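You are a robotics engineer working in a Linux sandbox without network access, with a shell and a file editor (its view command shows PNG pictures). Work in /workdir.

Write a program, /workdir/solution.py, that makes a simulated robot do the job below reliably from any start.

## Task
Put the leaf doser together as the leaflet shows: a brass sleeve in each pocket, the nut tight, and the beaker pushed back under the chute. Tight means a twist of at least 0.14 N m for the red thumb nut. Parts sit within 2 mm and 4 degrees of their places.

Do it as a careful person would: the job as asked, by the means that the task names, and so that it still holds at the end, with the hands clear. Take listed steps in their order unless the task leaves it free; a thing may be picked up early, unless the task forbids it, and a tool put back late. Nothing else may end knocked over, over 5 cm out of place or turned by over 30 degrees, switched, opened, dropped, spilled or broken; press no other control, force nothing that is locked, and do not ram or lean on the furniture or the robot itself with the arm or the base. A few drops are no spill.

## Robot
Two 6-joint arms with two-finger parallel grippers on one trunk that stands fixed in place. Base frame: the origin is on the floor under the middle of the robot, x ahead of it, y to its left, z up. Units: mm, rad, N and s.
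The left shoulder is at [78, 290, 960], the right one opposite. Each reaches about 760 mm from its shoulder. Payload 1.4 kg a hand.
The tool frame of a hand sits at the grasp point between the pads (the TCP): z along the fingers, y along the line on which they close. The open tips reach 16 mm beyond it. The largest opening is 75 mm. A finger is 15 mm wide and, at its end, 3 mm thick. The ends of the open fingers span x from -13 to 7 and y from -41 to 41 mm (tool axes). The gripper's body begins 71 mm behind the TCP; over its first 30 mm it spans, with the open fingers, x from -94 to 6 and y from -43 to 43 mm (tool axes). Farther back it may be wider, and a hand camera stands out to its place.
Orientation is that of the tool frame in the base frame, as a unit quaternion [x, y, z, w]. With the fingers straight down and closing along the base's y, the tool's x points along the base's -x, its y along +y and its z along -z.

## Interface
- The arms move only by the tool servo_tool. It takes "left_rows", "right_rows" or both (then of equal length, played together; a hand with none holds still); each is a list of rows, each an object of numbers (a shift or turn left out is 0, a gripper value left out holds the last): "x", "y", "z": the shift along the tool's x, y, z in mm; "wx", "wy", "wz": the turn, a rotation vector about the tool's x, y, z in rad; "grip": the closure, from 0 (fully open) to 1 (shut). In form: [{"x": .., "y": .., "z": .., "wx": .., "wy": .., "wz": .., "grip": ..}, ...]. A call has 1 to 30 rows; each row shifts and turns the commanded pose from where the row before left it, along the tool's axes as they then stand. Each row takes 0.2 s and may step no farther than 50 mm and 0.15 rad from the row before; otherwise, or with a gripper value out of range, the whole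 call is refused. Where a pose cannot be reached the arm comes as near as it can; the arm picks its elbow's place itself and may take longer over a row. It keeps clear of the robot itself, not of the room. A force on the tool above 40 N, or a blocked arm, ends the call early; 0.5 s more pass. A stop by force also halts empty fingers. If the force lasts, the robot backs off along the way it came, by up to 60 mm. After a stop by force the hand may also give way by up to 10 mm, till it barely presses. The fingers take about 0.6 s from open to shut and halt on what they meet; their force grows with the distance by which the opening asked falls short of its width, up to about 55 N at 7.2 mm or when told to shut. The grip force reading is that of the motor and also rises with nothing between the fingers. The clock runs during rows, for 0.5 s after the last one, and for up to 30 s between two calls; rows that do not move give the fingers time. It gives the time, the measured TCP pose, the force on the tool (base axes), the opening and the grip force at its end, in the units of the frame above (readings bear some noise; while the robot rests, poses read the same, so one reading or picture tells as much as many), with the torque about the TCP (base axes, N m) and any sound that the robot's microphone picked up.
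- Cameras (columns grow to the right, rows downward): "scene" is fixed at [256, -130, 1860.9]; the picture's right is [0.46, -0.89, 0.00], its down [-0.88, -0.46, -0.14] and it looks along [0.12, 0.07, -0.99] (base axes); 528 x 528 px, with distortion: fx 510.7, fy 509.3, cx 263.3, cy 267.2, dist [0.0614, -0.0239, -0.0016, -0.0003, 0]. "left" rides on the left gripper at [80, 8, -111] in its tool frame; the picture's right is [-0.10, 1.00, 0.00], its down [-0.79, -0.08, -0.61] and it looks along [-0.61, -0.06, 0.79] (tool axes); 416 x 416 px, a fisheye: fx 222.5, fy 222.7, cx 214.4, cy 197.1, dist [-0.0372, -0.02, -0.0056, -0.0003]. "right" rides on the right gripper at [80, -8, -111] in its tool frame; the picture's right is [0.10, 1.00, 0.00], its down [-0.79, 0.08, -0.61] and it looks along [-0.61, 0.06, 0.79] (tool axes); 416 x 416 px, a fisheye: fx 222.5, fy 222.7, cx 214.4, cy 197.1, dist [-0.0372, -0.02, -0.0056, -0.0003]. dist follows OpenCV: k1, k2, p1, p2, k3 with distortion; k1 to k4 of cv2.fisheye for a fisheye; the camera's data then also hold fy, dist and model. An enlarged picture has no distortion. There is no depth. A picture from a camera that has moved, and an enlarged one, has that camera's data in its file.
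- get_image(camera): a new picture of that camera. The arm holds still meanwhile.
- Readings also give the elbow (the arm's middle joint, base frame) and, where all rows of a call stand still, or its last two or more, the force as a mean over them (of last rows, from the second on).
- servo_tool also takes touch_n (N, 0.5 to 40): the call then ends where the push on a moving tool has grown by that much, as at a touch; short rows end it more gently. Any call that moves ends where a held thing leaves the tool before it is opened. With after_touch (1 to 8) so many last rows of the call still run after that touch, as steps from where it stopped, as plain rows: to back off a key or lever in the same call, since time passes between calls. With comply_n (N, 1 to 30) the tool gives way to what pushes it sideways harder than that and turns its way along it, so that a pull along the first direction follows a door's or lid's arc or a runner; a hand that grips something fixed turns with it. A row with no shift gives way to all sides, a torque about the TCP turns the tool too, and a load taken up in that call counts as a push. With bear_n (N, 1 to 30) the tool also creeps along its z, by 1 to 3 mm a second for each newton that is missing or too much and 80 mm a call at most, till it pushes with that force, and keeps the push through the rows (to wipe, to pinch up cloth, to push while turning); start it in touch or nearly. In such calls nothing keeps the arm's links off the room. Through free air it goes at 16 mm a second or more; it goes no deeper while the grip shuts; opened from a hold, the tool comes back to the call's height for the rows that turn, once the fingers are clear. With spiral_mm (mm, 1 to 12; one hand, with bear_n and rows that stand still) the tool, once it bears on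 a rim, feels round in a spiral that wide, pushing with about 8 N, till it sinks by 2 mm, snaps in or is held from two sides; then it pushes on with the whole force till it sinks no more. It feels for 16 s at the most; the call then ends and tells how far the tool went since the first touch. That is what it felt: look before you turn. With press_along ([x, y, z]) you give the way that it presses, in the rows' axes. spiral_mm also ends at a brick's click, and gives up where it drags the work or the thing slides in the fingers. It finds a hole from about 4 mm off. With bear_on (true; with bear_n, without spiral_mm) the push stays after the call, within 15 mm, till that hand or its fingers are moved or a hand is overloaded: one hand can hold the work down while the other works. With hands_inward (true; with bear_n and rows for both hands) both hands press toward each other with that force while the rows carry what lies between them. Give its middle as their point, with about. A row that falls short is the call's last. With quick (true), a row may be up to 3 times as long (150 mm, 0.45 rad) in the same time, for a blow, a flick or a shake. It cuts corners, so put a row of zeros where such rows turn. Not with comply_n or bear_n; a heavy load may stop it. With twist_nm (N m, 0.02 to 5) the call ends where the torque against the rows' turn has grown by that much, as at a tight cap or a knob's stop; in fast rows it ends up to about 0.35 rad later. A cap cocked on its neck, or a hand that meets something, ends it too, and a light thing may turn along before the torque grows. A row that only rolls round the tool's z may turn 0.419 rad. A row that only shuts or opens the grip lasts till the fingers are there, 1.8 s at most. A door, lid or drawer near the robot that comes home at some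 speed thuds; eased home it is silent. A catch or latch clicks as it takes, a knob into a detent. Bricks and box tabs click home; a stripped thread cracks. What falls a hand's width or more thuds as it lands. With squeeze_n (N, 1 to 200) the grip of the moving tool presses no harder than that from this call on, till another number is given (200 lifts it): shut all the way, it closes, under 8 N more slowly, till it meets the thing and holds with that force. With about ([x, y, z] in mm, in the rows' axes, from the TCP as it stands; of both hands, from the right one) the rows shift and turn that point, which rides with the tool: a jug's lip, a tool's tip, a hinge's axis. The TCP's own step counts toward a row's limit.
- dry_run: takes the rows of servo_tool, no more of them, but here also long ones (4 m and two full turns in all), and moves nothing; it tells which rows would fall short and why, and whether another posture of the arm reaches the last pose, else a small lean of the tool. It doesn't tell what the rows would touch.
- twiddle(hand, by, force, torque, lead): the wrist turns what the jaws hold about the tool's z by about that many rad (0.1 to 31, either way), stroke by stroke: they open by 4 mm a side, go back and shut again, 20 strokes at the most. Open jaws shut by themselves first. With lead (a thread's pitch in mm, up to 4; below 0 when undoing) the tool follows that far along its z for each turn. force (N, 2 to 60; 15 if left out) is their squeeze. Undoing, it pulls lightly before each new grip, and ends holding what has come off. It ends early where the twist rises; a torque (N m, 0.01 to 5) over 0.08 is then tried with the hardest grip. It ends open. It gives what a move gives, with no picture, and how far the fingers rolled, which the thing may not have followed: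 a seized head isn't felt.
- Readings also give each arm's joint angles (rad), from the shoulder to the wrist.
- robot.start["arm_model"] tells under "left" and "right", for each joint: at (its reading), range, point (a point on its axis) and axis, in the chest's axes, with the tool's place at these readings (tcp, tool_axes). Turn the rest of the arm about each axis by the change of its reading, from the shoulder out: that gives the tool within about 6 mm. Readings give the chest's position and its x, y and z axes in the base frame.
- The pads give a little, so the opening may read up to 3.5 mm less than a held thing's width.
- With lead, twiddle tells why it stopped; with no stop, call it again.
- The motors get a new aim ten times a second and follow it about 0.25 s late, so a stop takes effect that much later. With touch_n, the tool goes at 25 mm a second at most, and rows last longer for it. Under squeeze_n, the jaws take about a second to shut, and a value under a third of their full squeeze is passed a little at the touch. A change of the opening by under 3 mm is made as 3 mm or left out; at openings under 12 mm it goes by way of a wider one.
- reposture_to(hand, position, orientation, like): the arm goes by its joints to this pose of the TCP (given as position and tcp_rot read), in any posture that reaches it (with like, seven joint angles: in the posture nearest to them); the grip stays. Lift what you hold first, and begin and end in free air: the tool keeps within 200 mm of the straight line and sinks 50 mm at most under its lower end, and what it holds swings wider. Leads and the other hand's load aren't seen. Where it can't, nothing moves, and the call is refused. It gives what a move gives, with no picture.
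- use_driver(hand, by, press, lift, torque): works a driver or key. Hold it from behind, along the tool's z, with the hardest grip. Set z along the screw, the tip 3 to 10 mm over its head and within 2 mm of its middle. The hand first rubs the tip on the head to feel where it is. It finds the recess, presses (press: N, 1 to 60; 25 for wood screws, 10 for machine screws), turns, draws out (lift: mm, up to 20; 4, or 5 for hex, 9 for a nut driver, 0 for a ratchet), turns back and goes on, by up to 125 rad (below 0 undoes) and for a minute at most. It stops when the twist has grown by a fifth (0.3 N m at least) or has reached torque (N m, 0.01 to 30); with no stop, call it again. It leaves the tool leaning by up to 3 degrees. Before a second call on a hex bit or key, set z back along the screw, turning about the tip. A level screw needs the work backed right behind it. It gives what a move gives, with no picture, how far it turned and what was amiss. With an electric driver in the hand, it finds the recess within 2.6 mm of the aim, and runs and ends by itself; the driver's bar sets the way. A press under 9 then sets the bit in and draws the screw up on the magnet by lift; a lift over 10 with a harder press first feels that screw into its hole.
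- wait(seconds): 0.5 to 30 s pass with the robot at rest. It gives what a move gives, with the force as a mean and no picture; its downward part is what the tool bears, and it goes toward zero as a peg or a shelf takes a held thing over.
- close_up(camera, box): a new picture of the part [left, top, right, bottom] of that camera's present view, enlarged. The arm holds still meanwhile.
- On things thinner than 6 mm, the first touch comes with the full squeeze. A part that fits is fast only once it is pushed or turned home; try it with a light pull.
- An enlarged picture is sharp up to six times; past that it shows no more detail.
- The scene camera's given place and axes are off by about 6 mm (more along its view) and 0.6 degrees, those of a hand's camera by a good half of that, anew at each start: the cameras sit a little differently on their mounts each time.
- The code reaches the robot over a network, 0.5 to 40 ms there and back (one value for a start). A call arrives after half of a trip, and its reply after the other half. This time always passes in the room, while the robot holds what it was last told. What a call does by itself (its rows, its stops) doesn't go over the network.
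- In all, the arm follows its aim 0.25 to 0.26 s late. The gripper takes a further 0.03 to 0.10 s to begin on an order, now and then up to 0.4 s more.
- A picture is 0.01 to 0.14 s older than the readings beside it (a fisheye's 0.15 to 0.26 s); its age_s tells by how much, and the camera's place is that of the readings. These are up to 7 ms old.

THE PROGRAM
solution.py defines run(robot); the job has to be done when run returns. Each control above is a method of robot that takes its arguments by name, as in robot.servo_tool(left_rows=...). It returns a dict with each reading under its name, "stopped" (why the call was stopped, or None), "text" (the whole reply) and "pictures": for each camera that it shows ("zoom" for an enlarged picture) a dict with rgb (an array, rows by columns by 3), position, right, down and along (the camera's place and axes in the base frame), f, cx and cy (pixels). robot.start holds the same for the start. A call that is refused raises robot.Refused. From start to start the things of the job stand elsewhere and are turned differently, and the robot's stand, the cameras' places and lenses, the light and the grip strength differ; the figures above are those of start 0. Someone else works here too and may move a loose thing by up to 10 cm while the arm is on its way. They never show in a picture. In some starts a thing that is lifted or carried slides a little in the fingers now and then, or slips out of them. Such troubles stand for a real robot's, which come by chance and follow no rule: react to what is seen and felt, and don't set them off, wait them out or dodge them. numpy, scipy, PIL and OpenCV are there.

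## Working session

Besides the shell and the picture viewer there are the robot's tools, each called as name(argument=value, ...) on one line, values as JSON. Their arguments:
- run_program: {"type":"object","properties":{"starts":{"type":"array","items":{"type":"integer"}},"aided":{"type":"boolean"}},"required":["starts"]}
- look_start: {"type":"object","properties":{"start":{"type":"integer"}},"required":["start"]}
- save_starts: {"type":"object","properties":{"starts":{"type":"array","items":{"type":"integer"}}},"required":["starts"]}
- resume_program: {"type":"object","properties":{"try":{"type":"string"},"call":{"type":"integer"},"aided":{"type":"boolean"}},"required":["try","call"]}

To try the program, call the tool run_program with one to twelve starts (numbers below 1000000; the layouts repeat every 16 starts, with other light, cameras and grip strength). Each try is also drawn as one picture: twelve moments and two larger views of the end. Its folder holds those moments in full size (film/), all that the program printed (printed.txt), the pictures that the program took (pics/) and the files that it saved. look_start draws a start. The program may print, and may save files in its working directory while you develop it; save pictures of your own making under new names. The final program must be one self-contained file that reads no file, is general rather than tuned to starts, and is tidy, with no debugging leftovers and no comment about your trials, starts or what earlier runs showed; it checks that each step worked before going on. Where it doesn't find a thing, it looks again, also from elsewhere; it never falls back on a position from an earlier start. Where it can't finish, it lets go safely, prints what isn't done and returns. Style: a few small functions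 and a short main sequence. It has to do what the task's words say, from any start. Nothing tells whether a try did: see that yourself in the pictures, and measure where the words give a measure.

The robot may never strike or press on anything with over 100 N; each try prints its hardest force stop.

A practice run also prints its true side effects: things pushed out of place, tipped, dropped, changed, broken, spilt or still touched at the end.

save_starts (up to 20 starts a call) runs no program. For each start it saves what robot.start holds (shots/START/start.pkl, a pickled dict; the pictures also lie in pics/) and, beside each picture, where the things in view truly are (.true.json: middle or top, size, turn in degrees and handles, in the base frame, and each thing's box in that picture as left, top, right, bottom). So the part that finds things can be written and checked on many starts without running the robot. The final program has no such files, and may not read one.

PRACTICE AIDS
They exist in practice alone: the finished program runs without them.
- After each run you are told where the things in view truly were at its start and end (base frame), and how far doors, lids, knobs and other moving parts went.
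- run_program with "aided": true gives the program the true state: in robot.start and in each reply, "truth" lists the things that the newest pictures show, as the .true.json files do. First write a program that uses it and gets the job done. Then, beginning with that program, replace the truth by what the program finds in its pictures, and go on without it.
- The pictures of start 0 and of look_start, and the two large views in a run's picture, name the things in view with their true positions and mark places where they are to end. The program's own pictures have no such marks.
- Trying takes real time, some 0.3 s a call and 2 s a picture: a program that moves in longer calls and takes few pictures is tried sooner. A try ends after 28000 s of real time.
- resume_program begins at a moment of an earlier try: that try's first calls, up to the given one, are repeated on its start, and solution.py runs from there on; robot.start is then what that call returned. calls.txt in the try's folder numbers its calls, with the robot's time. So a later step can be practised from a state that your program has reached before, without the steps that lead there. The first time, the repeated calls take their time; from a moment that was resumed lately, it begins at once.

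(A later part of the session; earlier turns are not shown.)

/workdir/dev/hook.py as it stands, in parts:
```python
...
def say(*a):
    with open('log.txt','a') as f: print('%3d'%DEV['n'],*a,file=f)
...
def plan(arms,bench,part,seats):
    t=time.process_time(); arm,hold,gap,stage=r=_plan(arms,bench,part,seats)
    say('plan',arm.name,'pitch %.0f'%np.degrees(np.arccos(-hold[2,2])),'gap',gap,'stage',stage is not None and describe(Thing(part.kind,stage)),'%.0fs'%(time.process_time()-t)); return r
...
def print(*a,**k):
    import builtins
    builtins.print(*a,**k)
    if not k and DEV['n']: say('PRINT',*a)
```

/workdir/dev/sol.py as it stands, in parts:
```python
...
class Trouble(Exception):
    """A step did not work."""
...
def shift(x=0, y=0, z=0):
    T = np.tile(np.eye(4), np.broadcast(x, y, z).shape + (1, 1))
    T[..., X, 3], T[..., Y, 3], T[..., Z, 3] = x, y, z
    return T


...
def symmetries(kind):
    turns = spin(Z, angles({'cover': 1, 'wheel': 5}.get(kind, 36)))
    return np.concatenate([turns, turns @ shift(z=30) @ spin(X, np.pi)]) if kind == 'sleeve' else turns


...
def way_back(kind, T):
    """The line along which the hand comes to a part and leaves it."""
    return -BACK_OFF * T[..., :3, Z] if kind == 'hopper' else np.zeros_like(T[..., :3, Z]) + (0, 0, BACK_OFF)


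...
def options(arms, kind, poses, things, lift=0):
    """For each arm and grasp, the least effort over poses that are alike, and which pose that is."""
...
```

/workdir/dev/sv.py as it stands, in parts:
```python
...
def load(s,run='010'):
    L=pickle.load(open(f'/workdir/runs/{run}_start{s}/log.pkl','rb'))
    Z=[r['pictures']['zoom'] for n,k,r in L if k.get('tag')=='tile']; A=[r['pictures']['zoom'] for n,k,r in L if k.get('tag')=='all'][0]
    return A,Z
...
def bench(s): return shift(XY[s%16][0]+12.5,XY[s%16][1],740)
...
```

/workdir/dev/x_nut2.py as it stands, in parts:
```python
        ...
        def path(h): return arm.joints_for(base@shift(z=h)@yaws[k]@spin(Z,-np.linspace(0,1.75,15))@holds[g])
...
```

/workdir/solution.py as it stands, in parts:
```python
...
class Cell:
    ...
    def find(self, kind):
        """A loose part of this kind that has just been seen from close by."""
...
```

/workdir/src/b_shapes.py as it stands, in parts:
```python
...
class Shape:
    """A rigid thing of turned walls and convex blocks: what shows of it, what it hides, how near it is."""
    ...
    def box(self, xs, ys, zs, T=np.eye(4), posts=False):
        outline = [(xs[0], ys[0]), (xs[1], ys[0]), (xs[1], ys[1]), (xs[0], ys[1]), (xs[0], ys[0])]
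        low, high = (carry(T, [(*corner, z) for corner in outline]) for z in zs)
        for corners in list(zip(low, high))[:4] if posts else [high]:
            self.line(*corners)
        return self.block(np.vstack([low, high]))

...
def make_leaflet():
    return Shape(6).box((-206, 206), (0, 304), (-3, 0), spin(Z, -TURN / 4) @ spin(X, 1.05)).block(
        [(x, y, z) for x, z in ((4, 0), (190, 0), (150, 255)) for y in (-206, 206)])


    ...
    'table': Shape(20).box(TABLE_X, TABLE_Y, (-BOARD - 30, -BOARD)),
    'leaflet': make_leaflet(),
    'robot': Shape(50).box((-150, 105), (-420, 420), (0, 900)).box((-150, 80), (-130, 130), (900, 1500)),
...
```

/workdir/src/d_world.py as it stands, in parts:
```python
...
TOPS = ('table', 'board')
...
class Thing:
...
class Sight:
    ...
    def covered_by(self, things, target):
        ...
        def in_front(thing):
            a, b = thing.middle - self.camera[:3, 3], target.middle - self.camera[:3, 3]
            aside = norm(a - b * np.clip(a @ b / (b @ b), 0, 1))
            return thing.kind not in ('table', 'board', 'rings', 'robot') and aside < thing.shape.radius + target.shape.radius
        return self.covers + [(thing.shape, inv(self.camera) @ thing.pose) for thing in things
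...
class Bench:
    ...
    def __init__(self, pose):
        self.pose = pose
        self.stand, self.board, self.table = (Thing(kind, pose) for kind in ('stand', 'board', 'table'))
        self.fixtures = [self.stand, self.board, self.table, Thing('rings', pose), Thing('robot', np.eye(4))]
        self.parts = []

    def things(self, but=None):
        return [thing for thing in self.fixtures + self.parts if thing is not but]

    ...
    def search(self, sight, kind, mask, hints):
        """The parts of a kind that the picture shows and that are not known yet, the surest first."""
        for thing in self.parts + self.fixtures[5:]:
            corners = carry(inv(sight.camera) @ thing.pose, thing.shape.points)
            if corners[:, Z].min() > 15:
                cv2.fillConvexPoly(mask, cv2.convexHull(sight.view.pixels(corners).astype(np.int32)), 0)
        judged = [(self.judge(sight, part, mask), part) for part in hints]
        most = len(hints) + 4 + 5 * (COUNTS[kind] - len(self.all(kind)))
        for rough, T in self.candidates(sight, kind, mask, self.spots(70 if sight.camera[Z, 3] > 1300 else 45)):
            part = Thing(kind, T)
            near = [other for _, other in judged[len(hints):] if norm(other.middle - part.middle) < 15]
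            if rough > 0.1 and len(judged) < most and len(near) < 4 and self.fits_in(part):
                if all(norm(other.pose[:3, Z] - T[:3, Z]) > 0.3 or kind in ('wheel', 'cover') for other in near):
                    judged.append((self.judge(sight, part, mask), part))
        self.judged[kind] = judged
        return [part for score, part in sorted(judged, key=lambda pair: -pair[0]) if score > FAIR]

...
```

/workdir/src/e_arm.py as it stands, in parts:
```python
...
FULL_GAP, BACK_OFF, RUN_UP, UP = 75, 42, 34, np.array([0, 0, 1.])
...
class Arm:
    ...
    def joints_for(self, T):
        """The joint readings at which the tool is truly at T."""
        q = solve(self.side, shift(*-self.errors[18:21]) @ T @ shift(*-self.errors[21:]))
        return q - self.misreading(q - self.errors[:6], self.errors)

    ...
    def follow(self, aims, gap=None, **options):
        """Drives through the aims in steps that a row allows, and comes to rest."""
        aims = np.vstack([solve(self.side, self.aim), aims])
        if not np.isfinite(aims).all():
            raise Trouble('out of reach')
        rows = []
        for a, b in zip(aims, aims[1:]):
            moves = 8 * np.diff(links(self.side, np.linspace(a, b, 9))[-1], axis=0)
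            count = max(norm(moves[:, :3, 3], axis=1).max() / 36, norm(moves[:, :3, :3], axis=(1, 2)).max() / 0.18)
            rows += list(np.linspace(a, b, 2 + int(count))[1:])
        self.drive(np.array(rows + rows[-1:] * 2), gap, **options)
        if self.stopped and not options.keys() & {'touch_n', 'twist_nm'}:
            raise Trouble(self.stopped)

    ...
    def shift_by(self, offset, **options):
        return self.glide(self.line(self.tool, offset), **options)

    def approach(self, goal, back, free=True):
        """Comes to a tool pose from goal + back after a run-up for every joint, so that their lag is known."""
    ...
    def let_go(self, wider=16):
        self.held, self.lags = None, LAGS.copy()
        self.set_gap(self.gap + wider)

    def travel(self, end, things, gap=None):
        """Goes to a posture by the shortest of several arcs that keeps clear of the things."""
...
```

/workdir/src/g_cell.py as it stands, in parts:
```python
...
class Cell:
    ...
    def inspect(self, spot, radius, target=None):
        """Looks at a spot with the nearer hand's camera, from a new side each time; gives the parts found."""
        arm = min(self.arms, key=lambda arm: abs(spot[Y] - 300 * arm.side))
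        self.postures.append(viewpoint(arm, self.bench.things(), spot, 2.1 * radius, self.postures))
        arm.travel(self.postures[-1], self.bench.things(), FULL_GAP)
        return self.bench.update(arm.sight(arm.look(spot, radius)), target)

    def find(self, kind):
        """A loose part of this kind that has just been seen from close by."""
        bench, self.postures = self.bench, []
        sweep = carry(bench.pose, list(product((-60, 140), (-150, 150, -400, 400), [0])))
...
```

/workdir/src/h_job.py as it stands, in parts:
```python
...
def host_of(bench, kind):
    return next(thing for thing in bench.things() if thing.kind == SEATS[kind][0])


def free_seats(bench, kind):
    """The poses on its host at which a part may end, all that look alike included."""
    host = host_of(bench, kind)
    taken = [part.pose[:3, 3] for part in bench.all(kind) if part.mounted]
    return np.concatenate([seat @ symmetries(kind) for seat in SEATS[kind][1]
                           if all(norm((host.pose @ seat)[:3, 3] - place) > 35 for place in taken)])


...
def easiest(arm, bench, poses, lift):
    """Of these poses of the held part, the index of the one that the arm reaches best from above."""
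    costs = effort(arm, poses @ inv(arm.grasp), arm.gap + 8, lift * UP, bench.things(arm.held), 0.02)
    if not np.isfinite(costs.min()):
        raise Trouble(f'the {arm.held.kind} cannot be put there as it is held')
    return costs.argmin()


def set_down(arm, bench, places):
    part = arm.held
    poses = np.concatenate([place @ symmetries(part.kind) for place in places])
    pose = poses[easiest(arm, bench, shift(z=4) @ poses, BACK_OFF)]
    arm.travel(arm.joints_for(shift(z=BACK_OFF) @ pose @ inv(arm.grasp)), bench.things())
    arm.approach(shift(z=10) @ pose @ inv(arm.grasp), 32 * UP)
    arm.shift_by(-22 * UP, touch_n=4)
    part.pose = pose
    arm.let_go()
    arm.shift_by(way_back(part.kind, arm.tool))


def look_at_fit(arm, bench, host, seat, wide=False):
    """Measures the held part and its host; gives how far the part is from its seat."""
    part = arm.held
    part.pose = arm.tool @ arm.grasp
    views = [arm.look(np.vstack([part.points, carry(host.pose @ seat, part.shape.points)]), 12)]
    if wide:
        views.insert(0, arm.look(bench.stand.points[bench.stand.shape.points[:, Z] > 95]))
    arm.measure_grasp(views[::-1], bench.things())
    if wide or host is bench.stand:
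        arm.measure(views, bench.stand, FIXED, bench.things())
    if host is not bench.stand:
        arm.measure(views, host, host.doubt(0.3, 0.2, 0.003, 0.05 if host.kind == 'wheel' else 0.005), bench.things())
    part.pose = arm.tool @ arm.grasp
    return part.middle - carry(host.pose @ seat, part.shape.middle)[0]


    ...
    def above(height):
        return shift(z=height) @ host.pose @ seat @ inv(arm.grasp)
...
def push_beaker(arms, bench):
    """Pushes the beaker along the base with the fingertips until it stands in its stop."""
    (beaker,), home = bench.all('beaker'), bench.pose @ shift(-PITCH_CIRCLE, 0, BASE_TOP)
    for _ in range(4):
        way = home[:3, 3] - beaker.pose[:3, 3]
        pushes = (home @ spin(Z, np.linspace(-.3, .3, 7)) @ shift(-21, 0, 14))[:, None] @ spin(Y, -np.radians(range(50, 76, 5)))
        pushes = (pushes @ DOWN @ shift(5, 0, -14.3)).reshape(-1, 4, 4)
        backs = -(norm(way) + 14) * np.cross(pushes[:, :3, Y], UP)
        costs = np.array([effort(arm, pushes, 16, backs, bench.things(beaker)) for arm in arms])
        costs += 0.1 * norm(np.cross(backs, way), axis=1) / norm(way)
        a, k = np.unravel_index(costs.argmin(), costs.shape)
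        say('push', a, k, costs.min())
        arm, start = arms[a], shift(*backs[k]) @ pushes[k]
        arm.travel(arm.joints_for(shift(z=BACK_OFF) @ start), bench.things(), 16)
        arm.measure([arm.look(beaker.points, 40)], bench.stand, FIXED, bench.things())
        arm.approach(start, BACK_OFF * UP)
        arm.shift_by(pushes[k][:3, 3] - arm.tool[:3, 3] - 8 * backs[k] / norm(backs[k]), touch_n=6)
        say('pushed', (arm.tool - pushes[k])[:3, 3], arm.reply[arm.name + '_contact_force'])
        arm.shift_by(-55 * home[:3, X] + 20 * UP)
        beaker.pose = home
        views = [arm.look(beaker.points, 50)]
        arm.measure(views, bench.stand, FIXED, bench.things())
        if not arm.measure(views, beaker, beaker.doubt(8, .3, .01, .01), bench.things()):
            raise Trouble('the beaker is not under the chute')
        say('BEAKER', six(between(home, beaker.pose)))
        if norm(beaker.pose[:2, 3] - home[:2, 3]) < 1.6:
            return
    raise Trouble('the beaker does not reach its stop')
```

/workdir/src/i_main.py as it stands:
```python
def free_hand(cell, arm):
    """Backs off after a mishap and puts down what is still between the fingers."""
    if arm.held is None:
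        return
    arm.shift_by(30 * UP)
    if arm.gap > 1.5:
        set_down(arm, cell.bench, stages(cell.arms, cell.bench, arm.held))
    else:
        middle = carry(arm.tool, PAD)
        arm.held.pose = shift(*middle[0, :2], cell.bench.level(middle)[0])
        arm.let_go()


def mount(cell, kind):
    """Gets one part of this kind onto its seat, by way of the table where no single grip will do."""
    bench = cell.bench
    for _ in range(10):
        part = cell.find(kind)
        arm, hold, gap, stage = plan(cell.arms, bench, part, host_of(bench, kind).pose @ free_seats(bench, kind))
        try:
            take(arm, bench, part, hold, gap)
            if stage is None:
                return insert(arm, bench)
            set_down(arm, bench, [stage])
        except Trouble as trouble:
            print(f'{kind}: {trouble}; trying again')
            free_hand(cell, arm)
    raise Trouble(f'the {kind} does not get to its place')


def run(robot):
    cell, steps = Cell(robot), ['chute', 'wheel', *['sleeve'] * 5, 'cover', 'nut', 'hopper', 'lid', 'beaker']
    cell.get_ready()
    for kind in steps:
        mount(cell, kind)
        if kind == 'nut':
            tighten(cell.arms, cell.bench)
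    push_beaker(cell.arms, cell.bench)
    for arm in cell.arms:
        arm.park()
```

```bash
cd /workdir && grep -v ' fit ' runs/022_start13/log.txt | sed -n '1,200p' | cut -c1-190 | awk 'NR>=1' | sed -n '1,60p'
```

```text
 22 update 44s None -> lid [ 437. -293.  754.] tilt 0 az 130 0.65; wheel [565. 186. 761.] tilt 0 az -128 0.60; cover [ 541. -165.  754.] tilt 0 az 146 0.48; nut [ 398. -132.  758.] tilt 8 az
 36 ===== chute 0 61
 38 update 2s chute [434. 142. 759.] tilt 0 az -115 -> chute [433. 143. 758.] tilt 0 az 176 0.62 missing []
 38 plan left pitch 40 gap 58 stage False 0s
 41   app [ 0.2  0.7 -1.5] q [ 1.8  5.9 -3.3  1.   0.  -1.1] F [0.0, -0.4, 1.7]
 44 taken 34.4 [ 2.6 -0.2  1.9 -0.3 -0.   0.1]
 46   app [-2.7  0.6 -2. ] q [-3.   0.4  2.2  8.5  1.6 -0.5] F [-0.1, -0.7, 0.6]
 48 HIGH [-2.2 -0.8 50.6]
 49   app [-0.   0.8 -3.1] q [ 0.9  6.9 -1.4  1.8  0.4  1.5] F [-0.7, -0.5, -0.3]
 50 HOVER [-0.1  0.5 37.4]
 51 STOP stopped in row 6 (left hand): the force on the tool changed by as much as was asked; the commanded pose now lies on the row's line, as far along as the tool got
 51 read [ 0.2 -1.1 15.6] [0.0, 0.0, 0.6]
 52 PROBE [ 0.7 -0.2 15.4]
 53 STOP stopped in row 3 (left hand): the force on the tool changed by as much as was asked; the commanded pose now lies on the row's line, as far along as the tool got
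 53 DOWN [ 0.8 -0.4 16.4] [0.9, -2.2, -0.4]
 56 END [ 0.2  0.1  0.9 -0.2 -0.6  0. ]
 56 ===== wheel 1 68
 58 update 4s wheel [565. 186. 761.] tilt 0 az -128 -> wheel [566. 188. 760.] tilt 0 az -74 0.61 missing []
 58 plan left pitch 48 gap 46 stage False 0s
 61   app [ 0.8  1.  -0.8] q [ 1.6  3.5 -2.5 -1.4  0.4  5.4] F [-0.1, 0.4, 2.3]
 64 taken 22.9 [ 0.1 -0.1  1.4  0.  -0.1  0.2]
 66   app [ -3.5   2.2 -10.2] q [ 0.1 10.5  7.9 11.6 -0.7 -1.2] F [-1.3, 1.0, -1.0]
 68 HIGH [-5.5  2.2 58.5]
 69   app [-0.4  1.8 -5. ] q [ 1.3  8.2 -0.9  7.   2.5  3.2] F [0.2, -0.3, -0.9]
 70 HOVER [-0.9  1.9 44.7]
 71   app [-2.   1.  -3.1] q [-0.7  0.4  5.6  3.8  1.9 -3.9] F [-0.6, -0.7, -0.4]
 72 HOVER [-2.2  1.4 46.4]
 73   app [-0.2 -0.8 -1.3] q [-2.   4.4 -3.5  1.9  2.5 -2.6] F [-0.1, -0.2, -0.8]
 74 HOVER [-0.2 -0.7 48.5]
 75 STOP stopped in row 10 (left hand): the force on the tool changed by as much as was asked; the commanded pose now lies on the row's line, as far along as the tool got
 75 read [-1.1 -1.5  0.5] [-0.2, -0.2, -0.8]
 76 PROBE [-0.1 -0.4  0.2]
 79 END [ 0.1 -0.1  0.1 -0.3  0.2  0.3]
 79 ===== sleeve 2 77
 81 update 3s sleeve [415. 357. 755.] tilt 1 az -48 -> sleeve [412. 359. 755.] tilt 1 az -84 0.61 missing []
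 81 plan left pitch 40 gap 51.8 stage False 2s
 84   app [-0.2 -0.3 -0.1] q [-3.2  1.4 -1.3  1.8  4.2  3.2] F [0.0, -0.5, 1.6]
 87 taken 28.9 [ 2.9 -0.2 -0.1  0.1 -0.1  0.2]
 89   app [-3.1  2.2 -6.8] q [-0.3  5.9  9.7  3.6  2.  -0.8] F [-0.5, -1.1, 1.1]
 91 HIGH [-3.1  0.3 38.5]
 92   app [ 0.2  1.1 -4.3] q [ 0.4  9.5 -1.4  1.8  5.6 -2.7] F [-0.8, 0.5, 1.1]
 93 HOVER [ 0.2  1.8 32.7]
 94   app [ 0.9  1.8 -0.5] q [ 3.6  1.8 -2.9  4.8  0.1  5.3] F [-0.6, 0.1, 0.5]
 95 HOVER [ 0.1  1.3 35.9]
 96   app [ 1.   1.1 -3.2] q [ 2.6  6.1  2.7 -6.3  1.3 -1.4] F [1.0, 0.2, 1.3]
 97 HOVER [ 1.2  1.6 33.6]
 98   app [-0.8 -1.4  0.8] q [-1.6  1.9 -7.6  8.2 -5.2 -0.5] F [0.4, -0.9, -0.1]
 99 HOVER [-0.5 -1.2 37.7]
100   app [-1.   0.1 -0. ] q [-0.3  0.7 -3.9  8.4 -2.   0.5] F [-1.1, -0.8, 1.0]
101 HOVER [-1.3 -0.8 37.8]
102   app [-1.4 -0.1  0. ] q [-1.3 -0.6 -2.   7.3 -1.4  1.7] F [-0.7, -0.1, 0.8]
103 HOVER [-1.2  0.2 37.1]
104 STOP stopped in row 7 (left hand): the force on the tool changed by as much as was asked; the commanded pose now lies on the row's line, as far along as the tool got
104 read [ 0.7 -2.5 19.8] [0.0, 0.0, 0.4]
105 PROBE [ 0.8 -0.5 19.4]
108 END [ 0.   0.   0.8 -0.   0.2 -0. ]
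108 ===== sleeve 3 89
110 update 1s sleeve [430. 419. 745.] tilt 0 az -94 -> sleeve [428. 423. 745.] tilt 0 az -173 0.50 missing []
110 plan left pitch 40 gap 51.8 stage False 1s
113   app [-1.3  1.4 -1.6] q [ 2.9  5.1  0.7 -3.   2.6  3.7] F [0.2, 0.5, 2.1]
```

```bash
cd /workdir && grep -v ' fit ' runs/022_start13/log.txt | awk '$1>=225 && $1<=300' | cut -c1-190
```

```text
225 END [ 0.   0.2  0.6  0.1  0.1 -0. ]
225 ===== cover 7 125
229 update 9s cover [ 541. -165.  754.] tilt 0 az 146 -> cover [ 538. -163.  757.] tilt 1 az -18 0.66 missing []
229 plan right pitch 48 gap 62 stage False 0s
232   app [-0.4  1.5 -3.1] q [ 3.   7.9 -1.  -5.3 -0.8  2.2] F [0.8, -0.2, 1.6]
233   app [-1.3  1.2 -1.7] q [ 3.   1.9  2.  -0.3 -2.8  4.2] F [-0.4, -0.1, 2.0]
234   app [-0.5 -0.1  1.2] q [-1.  -3.1 -3.  10.7  2.2  2.2] F [0.6, -0.1, 1.2]
237 taken 39.6 [ 0.   0.1 -2.3 -0.5  1.4  0.5]
239   app [-2.7 -2.2 -9.4] q [ 0.5  8.7  8.6  8.3 -5.8 -2. ] F [0.6, 0.3, -0.2]
241 HIGH [-3.1 -3.  22.2]
242   app [0.7 0.3 6.3] q [  0.5  -5.2 -12.4   9.6  -1.5  -2.5] F [1.2, 0.4, -1.9]
243 HOVER [ 0.2 -0.1 24.3]
244 STOP stopped in row 3 (right hand): the force on the tool changed by as much as was asked; the commanded pose now lies on the row's line, as far along as the tool got
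244 read [-1.3 -4.2 17.2] [-1.6, -1.5, -1.5]
245 PROBE [-2.6 -2.7 17. ]
246   app [4.5 0.7 9.1] q [ -2.3  -2.9 -19.6  -1.1   0.9  -5.5] F [3.3, 0.8, -0.9]
247 HOVER [ 5.5 -0.  27.6]
248   app [1.2 0.  7.4] q [ -0.6 -18.1  12.5 -14.9  -0.8  -0. ] F [2.8, 1.2, -1.3]
249 HOVER [ 1.7  0.4 26.5]
250   app [2.2 1.4 2.8] q [ -1.   -2.5   0.4 -12.6   5.5   0.9] F [3.2, 1.3, -0.9]
251 HOVER [ 2.3  1.4 21.3]
252   app [0.4 2.1 0.5] q [ 1.8  3.1 -5.4 -1.9  3.4  1.3] F [3.2, 1.6, -1.1]
253 HOVER [ 0.2  2.  19.1]
254   app [ 2.  -0.3  4.7] q [-0.5 -2.8 -9.4  1.8 -5.1 -0.4] F [3.2, 1.3, -0.8]
255 HOVER [ 2.2 -0.2 23.3]
256   app [ 0.5 -0.7  0.4] q [-2.2 -5.3 10.2 -9.8  3.7 -3.4] F [3.1, 0.9, -0.5]
257 HOVER [ 1.  -1.  19.2]
258 STOP stopped in row 3 (right hand): the force on the tool changed by as much as was asked; the commanded pose now lies on the row's line, as far along as the tool got
258 read [-0.8 -2.8 11.8] [-2.3, -0.2, -2.7]
259 PROBE [-1.1 -1.4 12.7]
260   app [-0.4 -0.4  3.8] q [ 0.4 -4.9 -5.7  8.7 -2.9  3.1] F [2.8, 1.6, -1.7]
261 HOVER [-0.2 -1.1 22. ]
262 STOP stopped in row 3 (right hand): the force on the tool changed by as much as was asked; the commanded pose now lies on the row's line, as far along as the tool got
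262 read [-1.6 -4.1 17.2] [-2.2, -0.9, -1.9]
263 PROBE [-2.3 -3.  17.1]
264   app [-0.1 -0.8  3.4] q [ -0.3 -11.5  10.   -5.5  -2.4  -1.7] F [2.1, 1.2, -0.9]
265 HOVER [ 0.9 -1.4 22.6]
266 STOP stopped in row 3 (right hand): the force on the tool changed by as much as was asked; the commanded pose now lies on the row's line, as far along as the tool got
266 read [-1.3 -4.3 17. ] [-2.4, -1.0, -2.6]
267 PROBE [-2.1 -3.9 16.9]
268   app [0.7 2.  7. ] q [ 3.3 -8.9 -5.1 -1.6 -2.9  2. ] F [0.8, 0.9, -0.9]
269 HOVER [ 1.3  1.1 25.3]
270 STOP stopped in row 2 (right hand): the force on the tool changed by as much as was asked; the commanded pose now lies on the row's line, as far along as the tool got
270 read [-0.9 -3.4 21.8] [-0.2, 0.1, -1.3]
271 PROBE [-1.6 -2.  22.2]
272   app [-1.5  0.1 -5.7] q [ -0.   -0.3  20.8 -13.6   5.3  -0.3] F [-0.3, -1.0, -1.7]
273 HOVER [-1.3 -0.3 13.2]
274 STOP stopped in row 2 (right hand): the force on the tool changed by as much as was asked; the commanded pose now lies on the row's line, as far along as the tool got
274 read [-1.  -2.  12.7] [0.6, 0.5, -1.3]
275 PROBE [-1.4 -1.2 13.1]
276   app [ 1.2 -0.9 -1.5] q [ -0.4  -2.   10.7 -12.   -6.2  -1. ] F [1.4, 0.8, -1.0]
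277 HOVER [ 2.1 -2.1 16.7]
278   app [-2.7 -3.7 -0.6] q [ -3.8 -18.2  32.7  -7.9   1.4  -3.3] F [-3.4, -2.0, -3.1]
279 HOVER [-3.5 -3.9 17.7]
280   app [-1.9  0.4 -6.4] q [ 2.4  5.3 10.4 -3.6 -1.1  0.7] F [-3.1, -2.1, -3.0]
281 HOVER [-1.8 -0.2 13.1]
282 STOP stopped in row 2 (right hand): the force on the tool changed by as much as was asked; the commanded pose now lies on the row's line, as far along as the tool got
282 read [-1.4 -1.8 12.5] [-1.4, -0.2, -1.4]
283 PROBE [-1.7 -1.  13.5]
283 PRINT cover: the cover does not go in; trying again
286   app [-1.   3.4 -2.2] q [ 5.3  5.2 -8.3 22.   0.9  9. ] F [0.0, -0.9, -0.7]
287 STOP stopped in row 4 (right hand): the force on the tool changed by as much as was asked; the commanded pose now lies on the row's line, as far along as the tool got
290 STOP stopped in row 14 (right hand): the arm was blocked; the commanded pose is now the measured one
```

```bash
cd /workdir && python3 - <<'P'
import pickle
L=pickle.load(open('runs/022_start13/log.pkl','rb'))
for l in L:
    if l[0] in (244,):
        print(l[2]); print(l[3]['text']); print([k for k in l[3]])
P
python3 dev/lag.py 022_start13 49 55 239 248
```

```text
{'right_rows': [{'x': -1.5, 'y': -0.3, 'z': -1.4, 'wx': 0.001, 'wy': -0.001, 'wz': -0.002}, {'x': 4.1, 'y': 0.1, 'z': 5.0, 'wx': 0.0, 'wy': -0.001, 'wz': -0.0}, {'x': 7.2, 'y': 0.1, 'z': 8.1, 'wx': -0.001, 'wy': 0.007, 'wz': 0.001}, {'x': 10.1, 'y': 0.2, 'z': 11.0, 'wx': -0.003, 'wy': 0.014, 'wz': 0.003}, {'x': 7.8, 'y': 0.1, 'z': 8.5, 'wx': -0.001, 'wy': 0.008, 'wz': 0.001}, {'x': 4.5, 'y': -0.0, 'z': 5.3, 'wx': 0.0, 'wy': 0.0, 'wz': 0.0}, {'x': -0.0, 'y': -0.0, 'z': -0.0, 'wx': 0.0, 'wy': 0.0, 'wz': 0.0}, {'x': -0.0, 'y': -0.0, 'z': -0.0, 'wx': 0.0, 'wy': 0.0, 'wz': 0.0}], 'touch_n': 4}
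time_s: 524.2
left_position: [14.9, 494.7, 1037.8]
left_tcp_rot: [0.77, -0.614, -0.135, -0.112]
left_contact_force: [-0.9, -0.1, -0.2]
left_torque: [0.0, -0.02, 0.01]
left_finger_gap: 44.8
left_gripper_force: 0.1
left_joint angles: [-1.805, -0.398, 0.0, 1.906, 1.283, 1.56, -0.009]
left_elbow: [79.0, 219.9, 1203.0]
right_position: [557.0, -24.7, 922.0]
right_tcp_rot: [-0.356, 0.879, 0.119, 0.293]
right_contact_force: [-1.6, -1.5, -1.5]
right_torque: [0.0, -0.05, 0.02]
right_finger_gap: 39.2
right_gripper_force: 57.6
right_joint angles: [0.471, 0.808, 0.0, 1.005, 0.705, 1.393, -0.241]
right_elbow: [247.9, -204.0, 1142.2]
right joints allow a turn about the tool's z of: [2.269, -1.745]
chest position: [0.2, -0.2, 959.8]
chest axes: [[1.0, 0.0, 0.0], [0.0, 1.0, 0.0], [0.0, 0.0, 1.0]]
stopped in row 3 (right hand): the force on the tool changed by as much as was asked; the commanded pose now lies on the row's line, as far along as the tool got
['stopped', 'text', 'time_s', 'left_position', 'left_tcp_rot', 'left_contact_force', 'left_torque', 'left_finger_gap', 'left_gripper_force', 'left_joint angles', 'left_elbow', 'right_position', 'right_tcp_rot', 'right_contact_force', 'right_torque', 'right_finger_gap', 'right_gripper_force', 'right_joint angles', 'right_elbow', "right joints allow a turn about the tool's z of", 'chest position', 'chest axes', 'stopped in row 3 (right hand)']
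49 14 dq [  5.  14.  41. -63.   0.   2.] aim-q [  3.6   9.2   7.  -18.9   5.4   7.2] daim [  2.5   7.1  44.4 -82.7  -0.    0. ] [467.  -14.3 905.4] 
51 9 dq [ -2.  33.  47. -86.   0.   0.] aim-q [ -0.8  35.9  23.2 -49.7   6.3   2. ] daim [  -6.4   59.8   63.2 -116.8    0.8   -5.2] [467.4 -15.9 883.3] STOP
53 6 dq [ 0. -2.  0.  0.  0.  0.] aim-q [  0.3  36.7  27.7 -59.4  -0.5  -0. ] daim [  0.3  34.7  27.7 -59.4  -0.5  -0. ] [467.5 -16.  884.3] STOP
54 4 dq [ 0.  0.  0. -1. -2.  0.] aim-q [ 0. -0. -0.  1.  2. -0.] daim [0. 0. 0. 0. 0. 0.] [467.5 -16.4 884.5] 
55 11 dq [  2. -55. -96. 153.   0.   2.] aim-q [ -1.7 -23.2  -5.6   5.6   2.1  -1.9] daim [   0.3  -78.2 -101.6  157.6    0.1    0.1] [467.9 -15.4 926.7] 
239 13 dq [   0.    8.   76. -115.   -9.    2.] aim-q [  1.4   3.7  -2.5 -14.8  13.6   6.9] daim [  2.   12.4  85.1 -85.5   7.2   5.1] [555.2 -24.9 926.6] 
242 16 dq [   0.   77. -164.  132.   16.  -23.] aim-q [  1.2 -17.5  16.1 -44.3  11.2   8.1] daim [  -0.2   55.8 -145.4  102.6   13.6  -21.8] [559.4 -20.9 929.5] 
244 9 dq [-4.  0. 21. -5. -4. -2.] aim-q [   5.9   19.8  110.1 -163.9   12.5    8.4] daim [   0.7   37.3  114.9 -124.6   -2.7   -1.7] [557.8 -25.1 922.4] STOP
246 17 dq [ -2.  21. -70.  28.   9. -10.] aim-q [  3.9 -28.8  27.5 -36.7   9.6  12.2] daim [  1.9  -7.8 -42.5  -8.7  18.6   2.2] [565.1 -21.5 933.1] 
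248 16 dq [  2. -14.  30. -12.   2.   8.] aim-q [  3.1 -13.1   2.9 -23.8  10.8   8.4] daim [1.2 1.7 5.4 0.9 3.2 4.2] [561.3 -21.4 931.4] 
```

```bash
cd /workdir && ls runs | tr '\n' ' '; sed -n '/^def insert/,/^def tighten/p' runs/014_start13/solution.py | head -60; grep -v ' fit ' runs/014_start13/log.txt | grep -E 'PROBE|HOVER|=====|END|HIGH' | cut -c1-120 | head -50; python3 - <<'P'
import pickle,glob
for r in sorted(glob.glob('/workdir/runs/02[01]*/log.pkl')):
    S={l[3].get('stopped') for l in pickle.load(open(r,'rb'))}
    print(r,[s[s.find(':'):] for s in S if s][:3])
P
```

```text
002_start1 003_start0 004_start0 005_start0 006_start0 006_start6 006_start8 007_start0 007_start14 007_start2 007_start7 008_start0 008_start7 010_start15 010_start17 010_start18 010_start19 010_start20 010_start21 010_start23 010_start25 010_start26 010_start27 010_start6 010_start8 011_start10 011_start3 012_start0 012_start12 012_start13 012_start14 013_start0 013_start13 014_start13 015_start13 016_start13 017_start13 018_start13 019_start13 020_start13 021_start13 022_start13 022_start15 def insert(arm, bench):
    part = arm.held
    host, seats, (clear, entry, release) = host_of(bench, part.kind), free_seats(bench, part.kind), DEPTHS[part.kind]
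    tools = shift(z=release + 4) @ host.pose @ seats @ inv(arm.grasp)
    costs = effort(arm, tools, np.full(len(tools), arm.gap + 8), np.tile((clear - release + BACK_OFF) * UP, (len(tools), 1)),
                   bench.things(part))
    seat = seats[costs.argmin()]

    def above(height):
        return shift(z=height) @ host.pose @ seat @ inv(arm.grasp)
    arm.travel(arm.joints_for(above(clear + BACK_OFF)), bench.things())
    arm.approach(above(clear + 14), 28 * UP)
    say('HIGH', six(between(np.eye(4), look_at_fit(arm, bench, host, seat, LOOSE, wide=True))), 'cost', costs.min())
    for attempt in range(6):
        arm.approach(above(entry + 4), (clear - entry + 28) * UP)
        say('HOVER', six(between(np.eye(4), look_at_fit(arm, bench, host, seat, FIRM))))
        goal = above(max(entry - 9, release - 3))
        arm.approach(goal, (clear - entry + 38) * UP, free=False)
        say('read', (arm.tool - goal)[:3, 3], arm.reply[arm.name + '_contact_force'])
        offset = look_at_fit(arm, bench, host, seat, LOOSE)
        say('PROBE', six(between(np.eye(4), offset)))
        if offset[Z, 3] + min(0, 30 * offset[Z, Z]) < entry - 4:
            break
    else:
        raise Trouble(f'the {part.kind} does not go in')
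    if release < entry - 12:
        arm.shift_by(above(release - 2)[:3, 3] - arm.tool[:3, 3])
        say('DOWN', (arm.tool - above(0))[:3, 3], arm.reply[arm.name + '_contact_force'])
    arm.let_go()
    part.pose, part.mounted = host.pose @ seat, True
    arm.shift_by(way_back(part.kind, arm.tool))
    arm.measure([arm.look(part.points, 12)], part, part.doubt(.5, 3, .03, .03), bench.things())
    say('END', six(between(host.pose @ seat, part.pose)))


import sys, pickle, os, time; sys.path.insert(0,'/workdir/dev')
np.set_printoptions(precision=1,suppress=True,linewidth=200)
cv2.setNumThreads(1)
class Spy:
    def __init__(s,robot): s.r=robot; s.start=robot.start; s.Refused=robot.Refused; s.n=0; s.log=[]
    def __getattr__(s,name):
        if name.startswith('__'): raise AttributeError(name)
        def f(**kw):
            r=getattr(s.r,name)(**kw); s.n+=1; DEV['n']=s.n
            s.log.append((s.n,name,kw,{k:v for k,v in r.items() if k not in('pictures','arm_model')}|{'cam':camera_pose(p) for p in r.get('pictures',{}).values()}))
            if r.get('stopped'): say('STOP',r['stopped'])
            return r
        return f
DEV=dict(n=0,k=0,out=[],t=time.process_time())
def say(*a):
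    with open('log.txt','a') as f: print('%3d'%DEV['n'],*a,file=f)
def six(e): return np.r_[e[:3],np.degrees(e[3:])]
_fit,_agree=fit,agreement
def fit(views,shape,prior,doubt,covers=()):
    r=_fit(views,shape,prior,doubt,covers); DEV['fit']=(views,shape,prior,doubt,covers,r); return r
def shot(tag):
    views,shape,prior,doubt,covers,(C,H,q)=DEV['fit']; a=_agree(views[0],shape,C,covers); DEV['k']+=1
    say('  fit',tag,'%.2f'%a,six(between(prior,C)),'sd',six(np.sqrt(np.diag(doubt))),'->',six(np.sqrt(np.diag(inv(H+inv(doubt))))))
    os.makedirs('fits',exist_ok=True); name='fits/%03d_%03d_%s'%(DEV['n'],DEV['k'],tag.replace(' ','_'))
    v=views[-1]; im=np.clip(v.rgb,0,255).astype(np.uint8).copy()
134 ===== sleeve 5 1
143 HIGH [-2.2  0.7 39.3  0.   1.4  0.2] cost 0.2089826709492804
145 HOVER [ 0.5  1.6 33.3  0.1  0.2  0.1]
147 PROBE [ 4.6  4.  29.5  0.8 -0.9  0.2]
149 HOVER [-1.3  0.8 34.1 -0.1  0.   0.2]
151 PROBE [-0.3 -0.2 21.2  0.4 -0.3 -0.1]
154 END [-0.1  0.1 -0.4 -0.2 -0.4 -0. ]
154 ===== sleeve 6 5
163 HIGH [-0.4  0.8 42.3  0.5  0.9  0.3] cost 0.18654217733858905
165 HOVER [-1.7  0.3 30.4  0.4  0.3 -0.2]
167 PROBE [ 0.4  0.4 23.3 -0.3 -0.1 -0.3]
170 END [ 0.1  0.1  1.4 -0.2  0.2 -0. ]
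170 ===== cover 7 8
183 HIGH [-3.6 -3.1 38.6 -0.8  0.3  0.3] cost 0.12888166518598193
185 HOVER [-0.2 -0.5 20.8  0.1 -0.4 -0.2]
187 PROBE [-0.4  0.5 11.4  0.  -0.1 -0.1]
189 HOVER [-1.2 -0.8 21.8  0.1 -0.4  0.1]
191 PROBE [-0.9 -0.1  8.2 -1.4  2.1 -0.3]
193 HOVER [-1.1  0.5 11.3 -0.5  0.6  0.2]
195 PROBE [-0.6 -0.1  1.2 -0.2  0.5 -0. ]
198 END [-0.1 -0.   1.6  0.1 -0.  -0.5]
198 ===== nut 8 13
/workdir/runs/020_start13/log.pkl [': the torque grew by the amount asked; the commanded pose is now the measured one', ': the torque grew by the amount asked; the commanded pose is now the measured one']
/workdir/runs/021_start13/log.pkl [': the held thing left the tool; the commanded pose is now the measured one', ': the torque grew by the amount asked; the commanded pose is now the measured one']
```

```bash
cd /workdir && ls -l --time-style=full-iso runs/022_start13/*.pkl runs/022_start15/*.pkl | awk '{print $7,$9}' | sort | cut -c1-8,19-; tail -3 runs/022_start13/calls.txt | cut -c1-200; ls -l --time-style=full-iso runs/022_start13/fits/*.jpg | awk '{print substr($7,1,8),$9}' | sed 's#runs/022_start13/fits/##' | sed -n '1,40p' | tr '\n' ' '
```

```text
12:44:24 runs/022_start15/start.pkl
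12:44:24 runs/022_start15/state36.pkl
12:44:25 runs/022_start13/start.pkl
12:44:25 runs/022_start13/state36.pkl
12:45:27 runs/022_start13/state56.pkl
12:46:11 runs/022_start15/state67.pkl
12:46:39 runs/022_start13/state79.pkl
12:48:13 runs/022_start13/state108.pkl
12:48:34 runs/022_start15/state108.pkl
12:49:06 runs/022_start13/state134.pkl
12:49:27 runs/022_start15/state131.pkl
12:50:03 runs/022_start13/state156.pkl
12:50:45 runs/022_start15/state157.pkl
12:51:36 runs/022_start13/state192.pkl
12:51:47 runs/022_start15/state182.pkl
12:52:31 runs/022_start15/state203.pkl
12:52:45 runs/022_start13/state225.pkl
12:55:19 runs/022_start13/log.pkl
12:55:40 runs/022_start15/state289.pkl
12:58:26 runs/022_start15/log.pkl
288 600.8 s servo_tool
289 603.4 s servo_tool
290 606.9 s servo_tool
12:42:19 002_001_l_fingers.jpg 12:42:22 005_002_r_fingers.jpg 12:43:27 022_003_update.jpg 12:43:42 024_004_l_stand_.jpg 12:43:50 026_005_l_stand_.jpg 12:43:56 028_006_l_stand_.jpg 12:44:08 031_007_r_stand_.jpg 12:44:14 033_008_r_stand_.jpg 12:44:21 035_009_r_stand_.jpg 12:44:34 038_010_update.jpg 12:44:39 040_011_l_chute.jpg 12:44:50 044_012_l_held_chute.jpg 12:45:02 048_013_l_held_chute.jpg 12:45:02 048_014_l_stand.jpg 12:45:09 050_015_l_held_chute.jpg 12:45:09 050_016_l_stand.jpg 12:45:15 052_017_l_held_chute.jpg 12:45:16 052_018_l_stand.jpg 12:45:27 056_019_l_chute.jpg 12:45:35 058_020_update.jpg 12:45:42 060_021_l_wheel.jpg 12:45:57 064_022_l_held_wheel.jpg 12:46:08 068_023_l_held_wheel.jpg 12:46:09 068_024_l_stand.jpg 12:46:15 070_025_l_held_wheel.jpg 12:46:15 070_026_l_stand.jpg 12:46:22 072_027_l_held_wheel.jpg 12:46:22 072_028_l_stand.jpg 12:46:28 074_029_l_held_wheel.jpg 12:46:28 074_030_l_stand.jpg 12:46:34 076_031_l_held_wheel.jpg 12:46:34 076_032_l_stand.jpg 12:46:39 079_033_l_wheel.jpg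 12:46:48 081_034_update.jpg 12:46:57 083_035_l_sleeve.jpg 12:47:09 087_036_l_held_sleeve.jpg 12:47:22 091_037_l_held_sleeve.jpg 12:47:23 091_038_l_stand.jpg 12:47:23 091_039_l_wheel.jpg 12:47:29 093_040_l_held_sleeve.jpg 
```

```bash
cd /workdir && for d in runs/010_* runs/012_*; do echo $d $(ls -l --time-style=full-iso $d/pics | awk 'NR>1{print substr($7,1,8)}' | sort | sed -n '1p;$p' | tr '\n' ' ') $(stat -c %y $d/solution.py | cut -c12-19) $(stat -c %y $d/printed.txt | cut -c12-19); done; nproc; free -m | head -2; df -h /workdir | tail -1; du -sh runs
```

```text
runs/010_start15 00:00:00 00:00:00 10:34:23 10:34:23
runs/010_start17 00:00:00 00:00:00 10:34:35 10:34:35
runs/010_start18 00:00:00 00:00:00 10:35:35 10:35:35
runs/010_start19 00:00:00 00:00:00 10:35:08 10:35:09
runs/010_start20 00:00:00 00:00:00 10:35:04 10:35:05
runs/010_start21 00:00:00 00:00:00 10:35:05 10:35:06
runs/010_start23 00:00:00 00:00:00 10:35:39 10:35:39
runs/010_start25 00:00:00 00:00:00 10:35:37 10:35:38
runs/010_start26 00:00:00 00:00:00 10:35:03 10:35:04
runs/010_start27 00:00:00 00:00:00 10:35:39 10:35:40
runs/010_start6 00:00:00 00:00:00 10:34:22 10:34:23
runs/010_start8 00:00:00 00:00:00 10:34:24 10:34:24
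runs/012_start0 00:00:00 00:00:00 11:13:32 11:15:19
runs/012_start12 00:00:00 00:00:00 11:13:32 11:15:22
runs/012_start13 00:00:00 00:00:00 11:13:31 11:15:16
runs/012_start14 00:00:00 00:00:00 11:13:31 11:15:39
2
               total        used        free      shared  buff/cache   available
Mem:            3987         326        3623          13         261        3660
/dev/vda        252G  2.6G   79G   4% /
1.2G	runs
```

```bash
cd /workdir && python3 - <<'P'
import re
p='src/h_job.py'; s=open(p).read()
a=s.index("def set_down"); b=s.index("def look_at_fit")
s=s[:a]+'''def set_down(arm, bench, places):
    part = arm.held
    poses = np.concatenate([place @ symmetries(part.kind) for place in places])
    pose = poses[easiest(arm, bench, shift(z=4) @ poses, BACK_OFF)]
    arm.travel(arm.joints_for(shift(z=BACK_OFF) @ pose @ inv(arm.grasp)), bench.things())
    arm.approach(shift(z=12) @ pose @ inv(arm.grasp), RUN_UP * UP)
    arm.approach(shift(z=-4) @ pose @ inv(arm.grasp), BACK_OFF * UP, free=False)
    say('SET', (arm.tool @ arm.grasp - pose)[:3, 3])
    part.pose = pose
    arm.let_go()
    arm.shift_by(way_back(part.kind, arm.tool))


'''+s[b:]
a=s.index("    def above(height)"); b=s.index("    arm.let_go()\n    part.pose, part.mounted")
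s=s[:a]+'''    def above(height):
        return shift(z=height) @ host.pose @ seat @ inv(arm.grasp)

    def come_to(height, free):
        arm.approach(above(height), max(clear + 14 - height, RUN_UP) * UP, free)
    arm.travel(arm.joints_for(above(clear + RUN_UP)), bench.things())
    come_to(clear + 16, free=True)
    say('HIGH', look_at_fit(arm, bench, host, seat, wide=True))
    for attempt in range(12):
        come_to(entry + 7, free=True)
        if not attempt:
            say('HOVER', look_at_fit(arm, bench, host, seat))
        come_to(max(entry - 9, release - 3), free=False)
        offset = look_at_fit(arm, bench, host, seat)
        say('PROBE', offset)
        if offset[Z] < max(entry - 4, release + 2):
            break
    else:
        raise Trouble(f'the {part.kind} does not go in')
    if offset[Z] > release + 2:
        arm.shift_by((release - 4 - offset[Z]) * UP)
        say('DOWN', (arm.tool - above(0))[:3, 3], arm.reply[arm.name + '_contact_force'])
'''+s[b:]
s=s.replace("8 * backs[k] / norm(backs[k]), touch_n=6)","6 * backs[k] / norm(backs[k]))")
open(p,'w').write(s)
p='src/e_arm.py'; s=open(p).read()
s=s.replace("if self.stopped and not options.keys() & {'touch_n', 'twist_nm'}:","if self.stopped and 'twist_nm' not in options:")
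open(p,'w').write(s)
p='src/b_shapes.py'; s=open(p).read()
s=s.replace("""    'leaflet': make_leaflet(),""","""    'wall': Shape(50).box((-600, 900), (-800, -725), (-100, 900), posts=True),
    'leaflet': make_leaflet(),""")
open(p,'w').write(s)
p='src/d_world.py'; s=open(p).read()
s=s.replace("""        self.fixtures = [self.stand, self.board, self.table, Thing('rings', pose), Thing('robot', np.eye(4))]
""","""        self.fixtures = [self.stand, self.board, self.table, Thing('rings', pose), Thing('wall', pose),
                         Thing('robot', np.eye(4))]
""")
s=s.replace("for thing in self.parts + self.fixtures[5:]:","for thing in self.parts + self.fixtures[6:]:")
s=s.replace("('table', 'board', 'rings', 'robot') and aside","(*TOPS, 'rings', 'wall', 'robot') and aside")
open(p,'w').write(s)
p='src/g_cell.py'; s=open(p).read()
s=s.replace("""        arm.travel(self.postures[-1], self.bench.things(), FULL_GAP)
        return self""","""        try:
            arm.travel(self.postures[-1], self.bench.things(), FULL_GAP)
        except Trouble as trouble:
            print(f'looking: {trouble}')
            return []
        return self""")
open(p,'w').write(s)
p='src/i_main.py'; s=open(p).read()
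s=s.replace("""        arm, hold, gap, stage = plan(cell.arms, bench, part, host_of(bench, kind).pose @ free_seats(bench, kind))
        try:
""","""        try:
            arm, hold, gap, stage = plan(cell.arms, bench, part, host_of(bench, kind).pose @ free_seats(bench, kind))
""").replace("            free_hand(cell, arm)\n","            for arm in cell.arms:\n                free_hand(cell, arm)\n")
open(p,'w').write(s)
P
grep -n "fixtures" dev/hook.py | cut -c1-80; ls shots | tr '\n' ' '; python3 - <<'P'
import json
j=json.load(open('/workdir/shots/13/pics/000_scene.true.json')) if __import__('os').path.exists('/workdir/shots/13/pics/000_scene.true.json') else None
print(str(j)[:2500])
P
```

```text
64:    pickle.dump(dict(png=cv2.imencode('.png',im)[1],f=v.f,cx=v.centre[0],cy=v
0 1 10 11 12 13 14 15 17 18 2 24 26 27 3 33 4 40 42 5 6 7 8 9 {'time_s': 0.0, 'things': [{'name': 'copper chute', 'centre': [440.0, 125.0, 759.0], 'size': [36.0, 36.0, 39.0], 'yaw': -90.0, 'tilt': 0, 'foot_top_z': [740.0, 779.0], 'box': [231, 217, 246, 233]}, {'name': 'dosing wheel', 'centre': [571.0, 169.0, 761.0], 'size': [119.0, 119.0, 42.0], 'yaw': 72.0, 'tilt': 0, 'foot_top_z': [740.0, 782.0], 'box': [236, 154, 282, 203]}, {'name': 'brass dosing sleeve', 'centre': [443.0, 176.0, 755.0], 'size': [30.0, 30.0, 30.0], 'yaw': 17.0, 'tilt': 0, 'foot_top_z': [740.0, 770.0], 'box': [218, 206, 230, 220]}, {'name': 'brass dosing sleeve', 'centre': [436.0, 401.0, 745.0], 'size': [30.0, 30.0, 30.0], 'yaw': -5.0, 'tilt': 0, 'foot_top_z': [730.0, 760.0], 'box': [151, 154, 165, 169]}, {'name': 'brass dosing sleeve', 'centre': [421.0, 339.0, 755.0], 'size': [30.0, 30.0, 30.0], 'yaw': -40.0, 'tilt': 0, 'foot_top_z': [740.0, 770.0], 'box': [164, 172, 178, 186]}, {'name': 'brass dosing sleeve', 'centre':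 [566.0, 372.0, 745.0], 'size': [30.0, 30.0, 30.0], 'yaw': 24.0, 'tilt': 0, 'foot_top_z': [730.0, 760.0], 'box': [193, 125, 206, 141]}, {'name': 'brass dosing sleeve', 'centre': [507.0, 386.0, 745.0], 'size': [30.0, 30.0, 30.0], 'yaw': -9.0, 'tilt': 0, 'foot_top_z': [730.0, 760.0], 'box': [174, 138, 187, 153]}, {'name': 'wheel cover', 'centre': [547.0, -182.0, 754.0], 'size': [124.0, 149.0, 28.0], 'yaw': -98.0, 'tilt': 0, 'foot_top_z': [740.0, 768.0], 'box': [329, 251, 381, 301]}, {'name': 'steel hopper', 'centre': [597.0, -344.0, 797.0], 'size': [80.0, 80.0, 115.0], 'yaw': 0.0, 'tilt': 0, 'foot_top_z': [740.0, 855.0], 'box': [414, 278, 455, 314]}, {'name': 'hopper lid', 'centre': [443.0, -310.0, 754.0], 'size': [82.0, 82.0, 28.0], 'yaw': -90.0, 'tilt': 0, 'foot_top_z': [740.0, 768.0], 'box': [355, 320, 389, 354]}, {'name': 'catch beaker', 'centre': [421.0, -210.0, 761.0], 'size': [43.0, 43.0, 42.0], 'yaw': -90.0, 'tilt': 0, 'foot_top_z': [740.0, 782.0], 'box': [326, 308, 347, 327]}, {'name': 'red thumb nut', 'centre': [402.0, -149.0, 756.0], 'size': [31.0, 31.0, 32.0], 'yaw': 37.0, 'tilt': 0, 'foot_top_z': [740.0, 772.0], 'box': [305, 301, 318, 314]}]}
```

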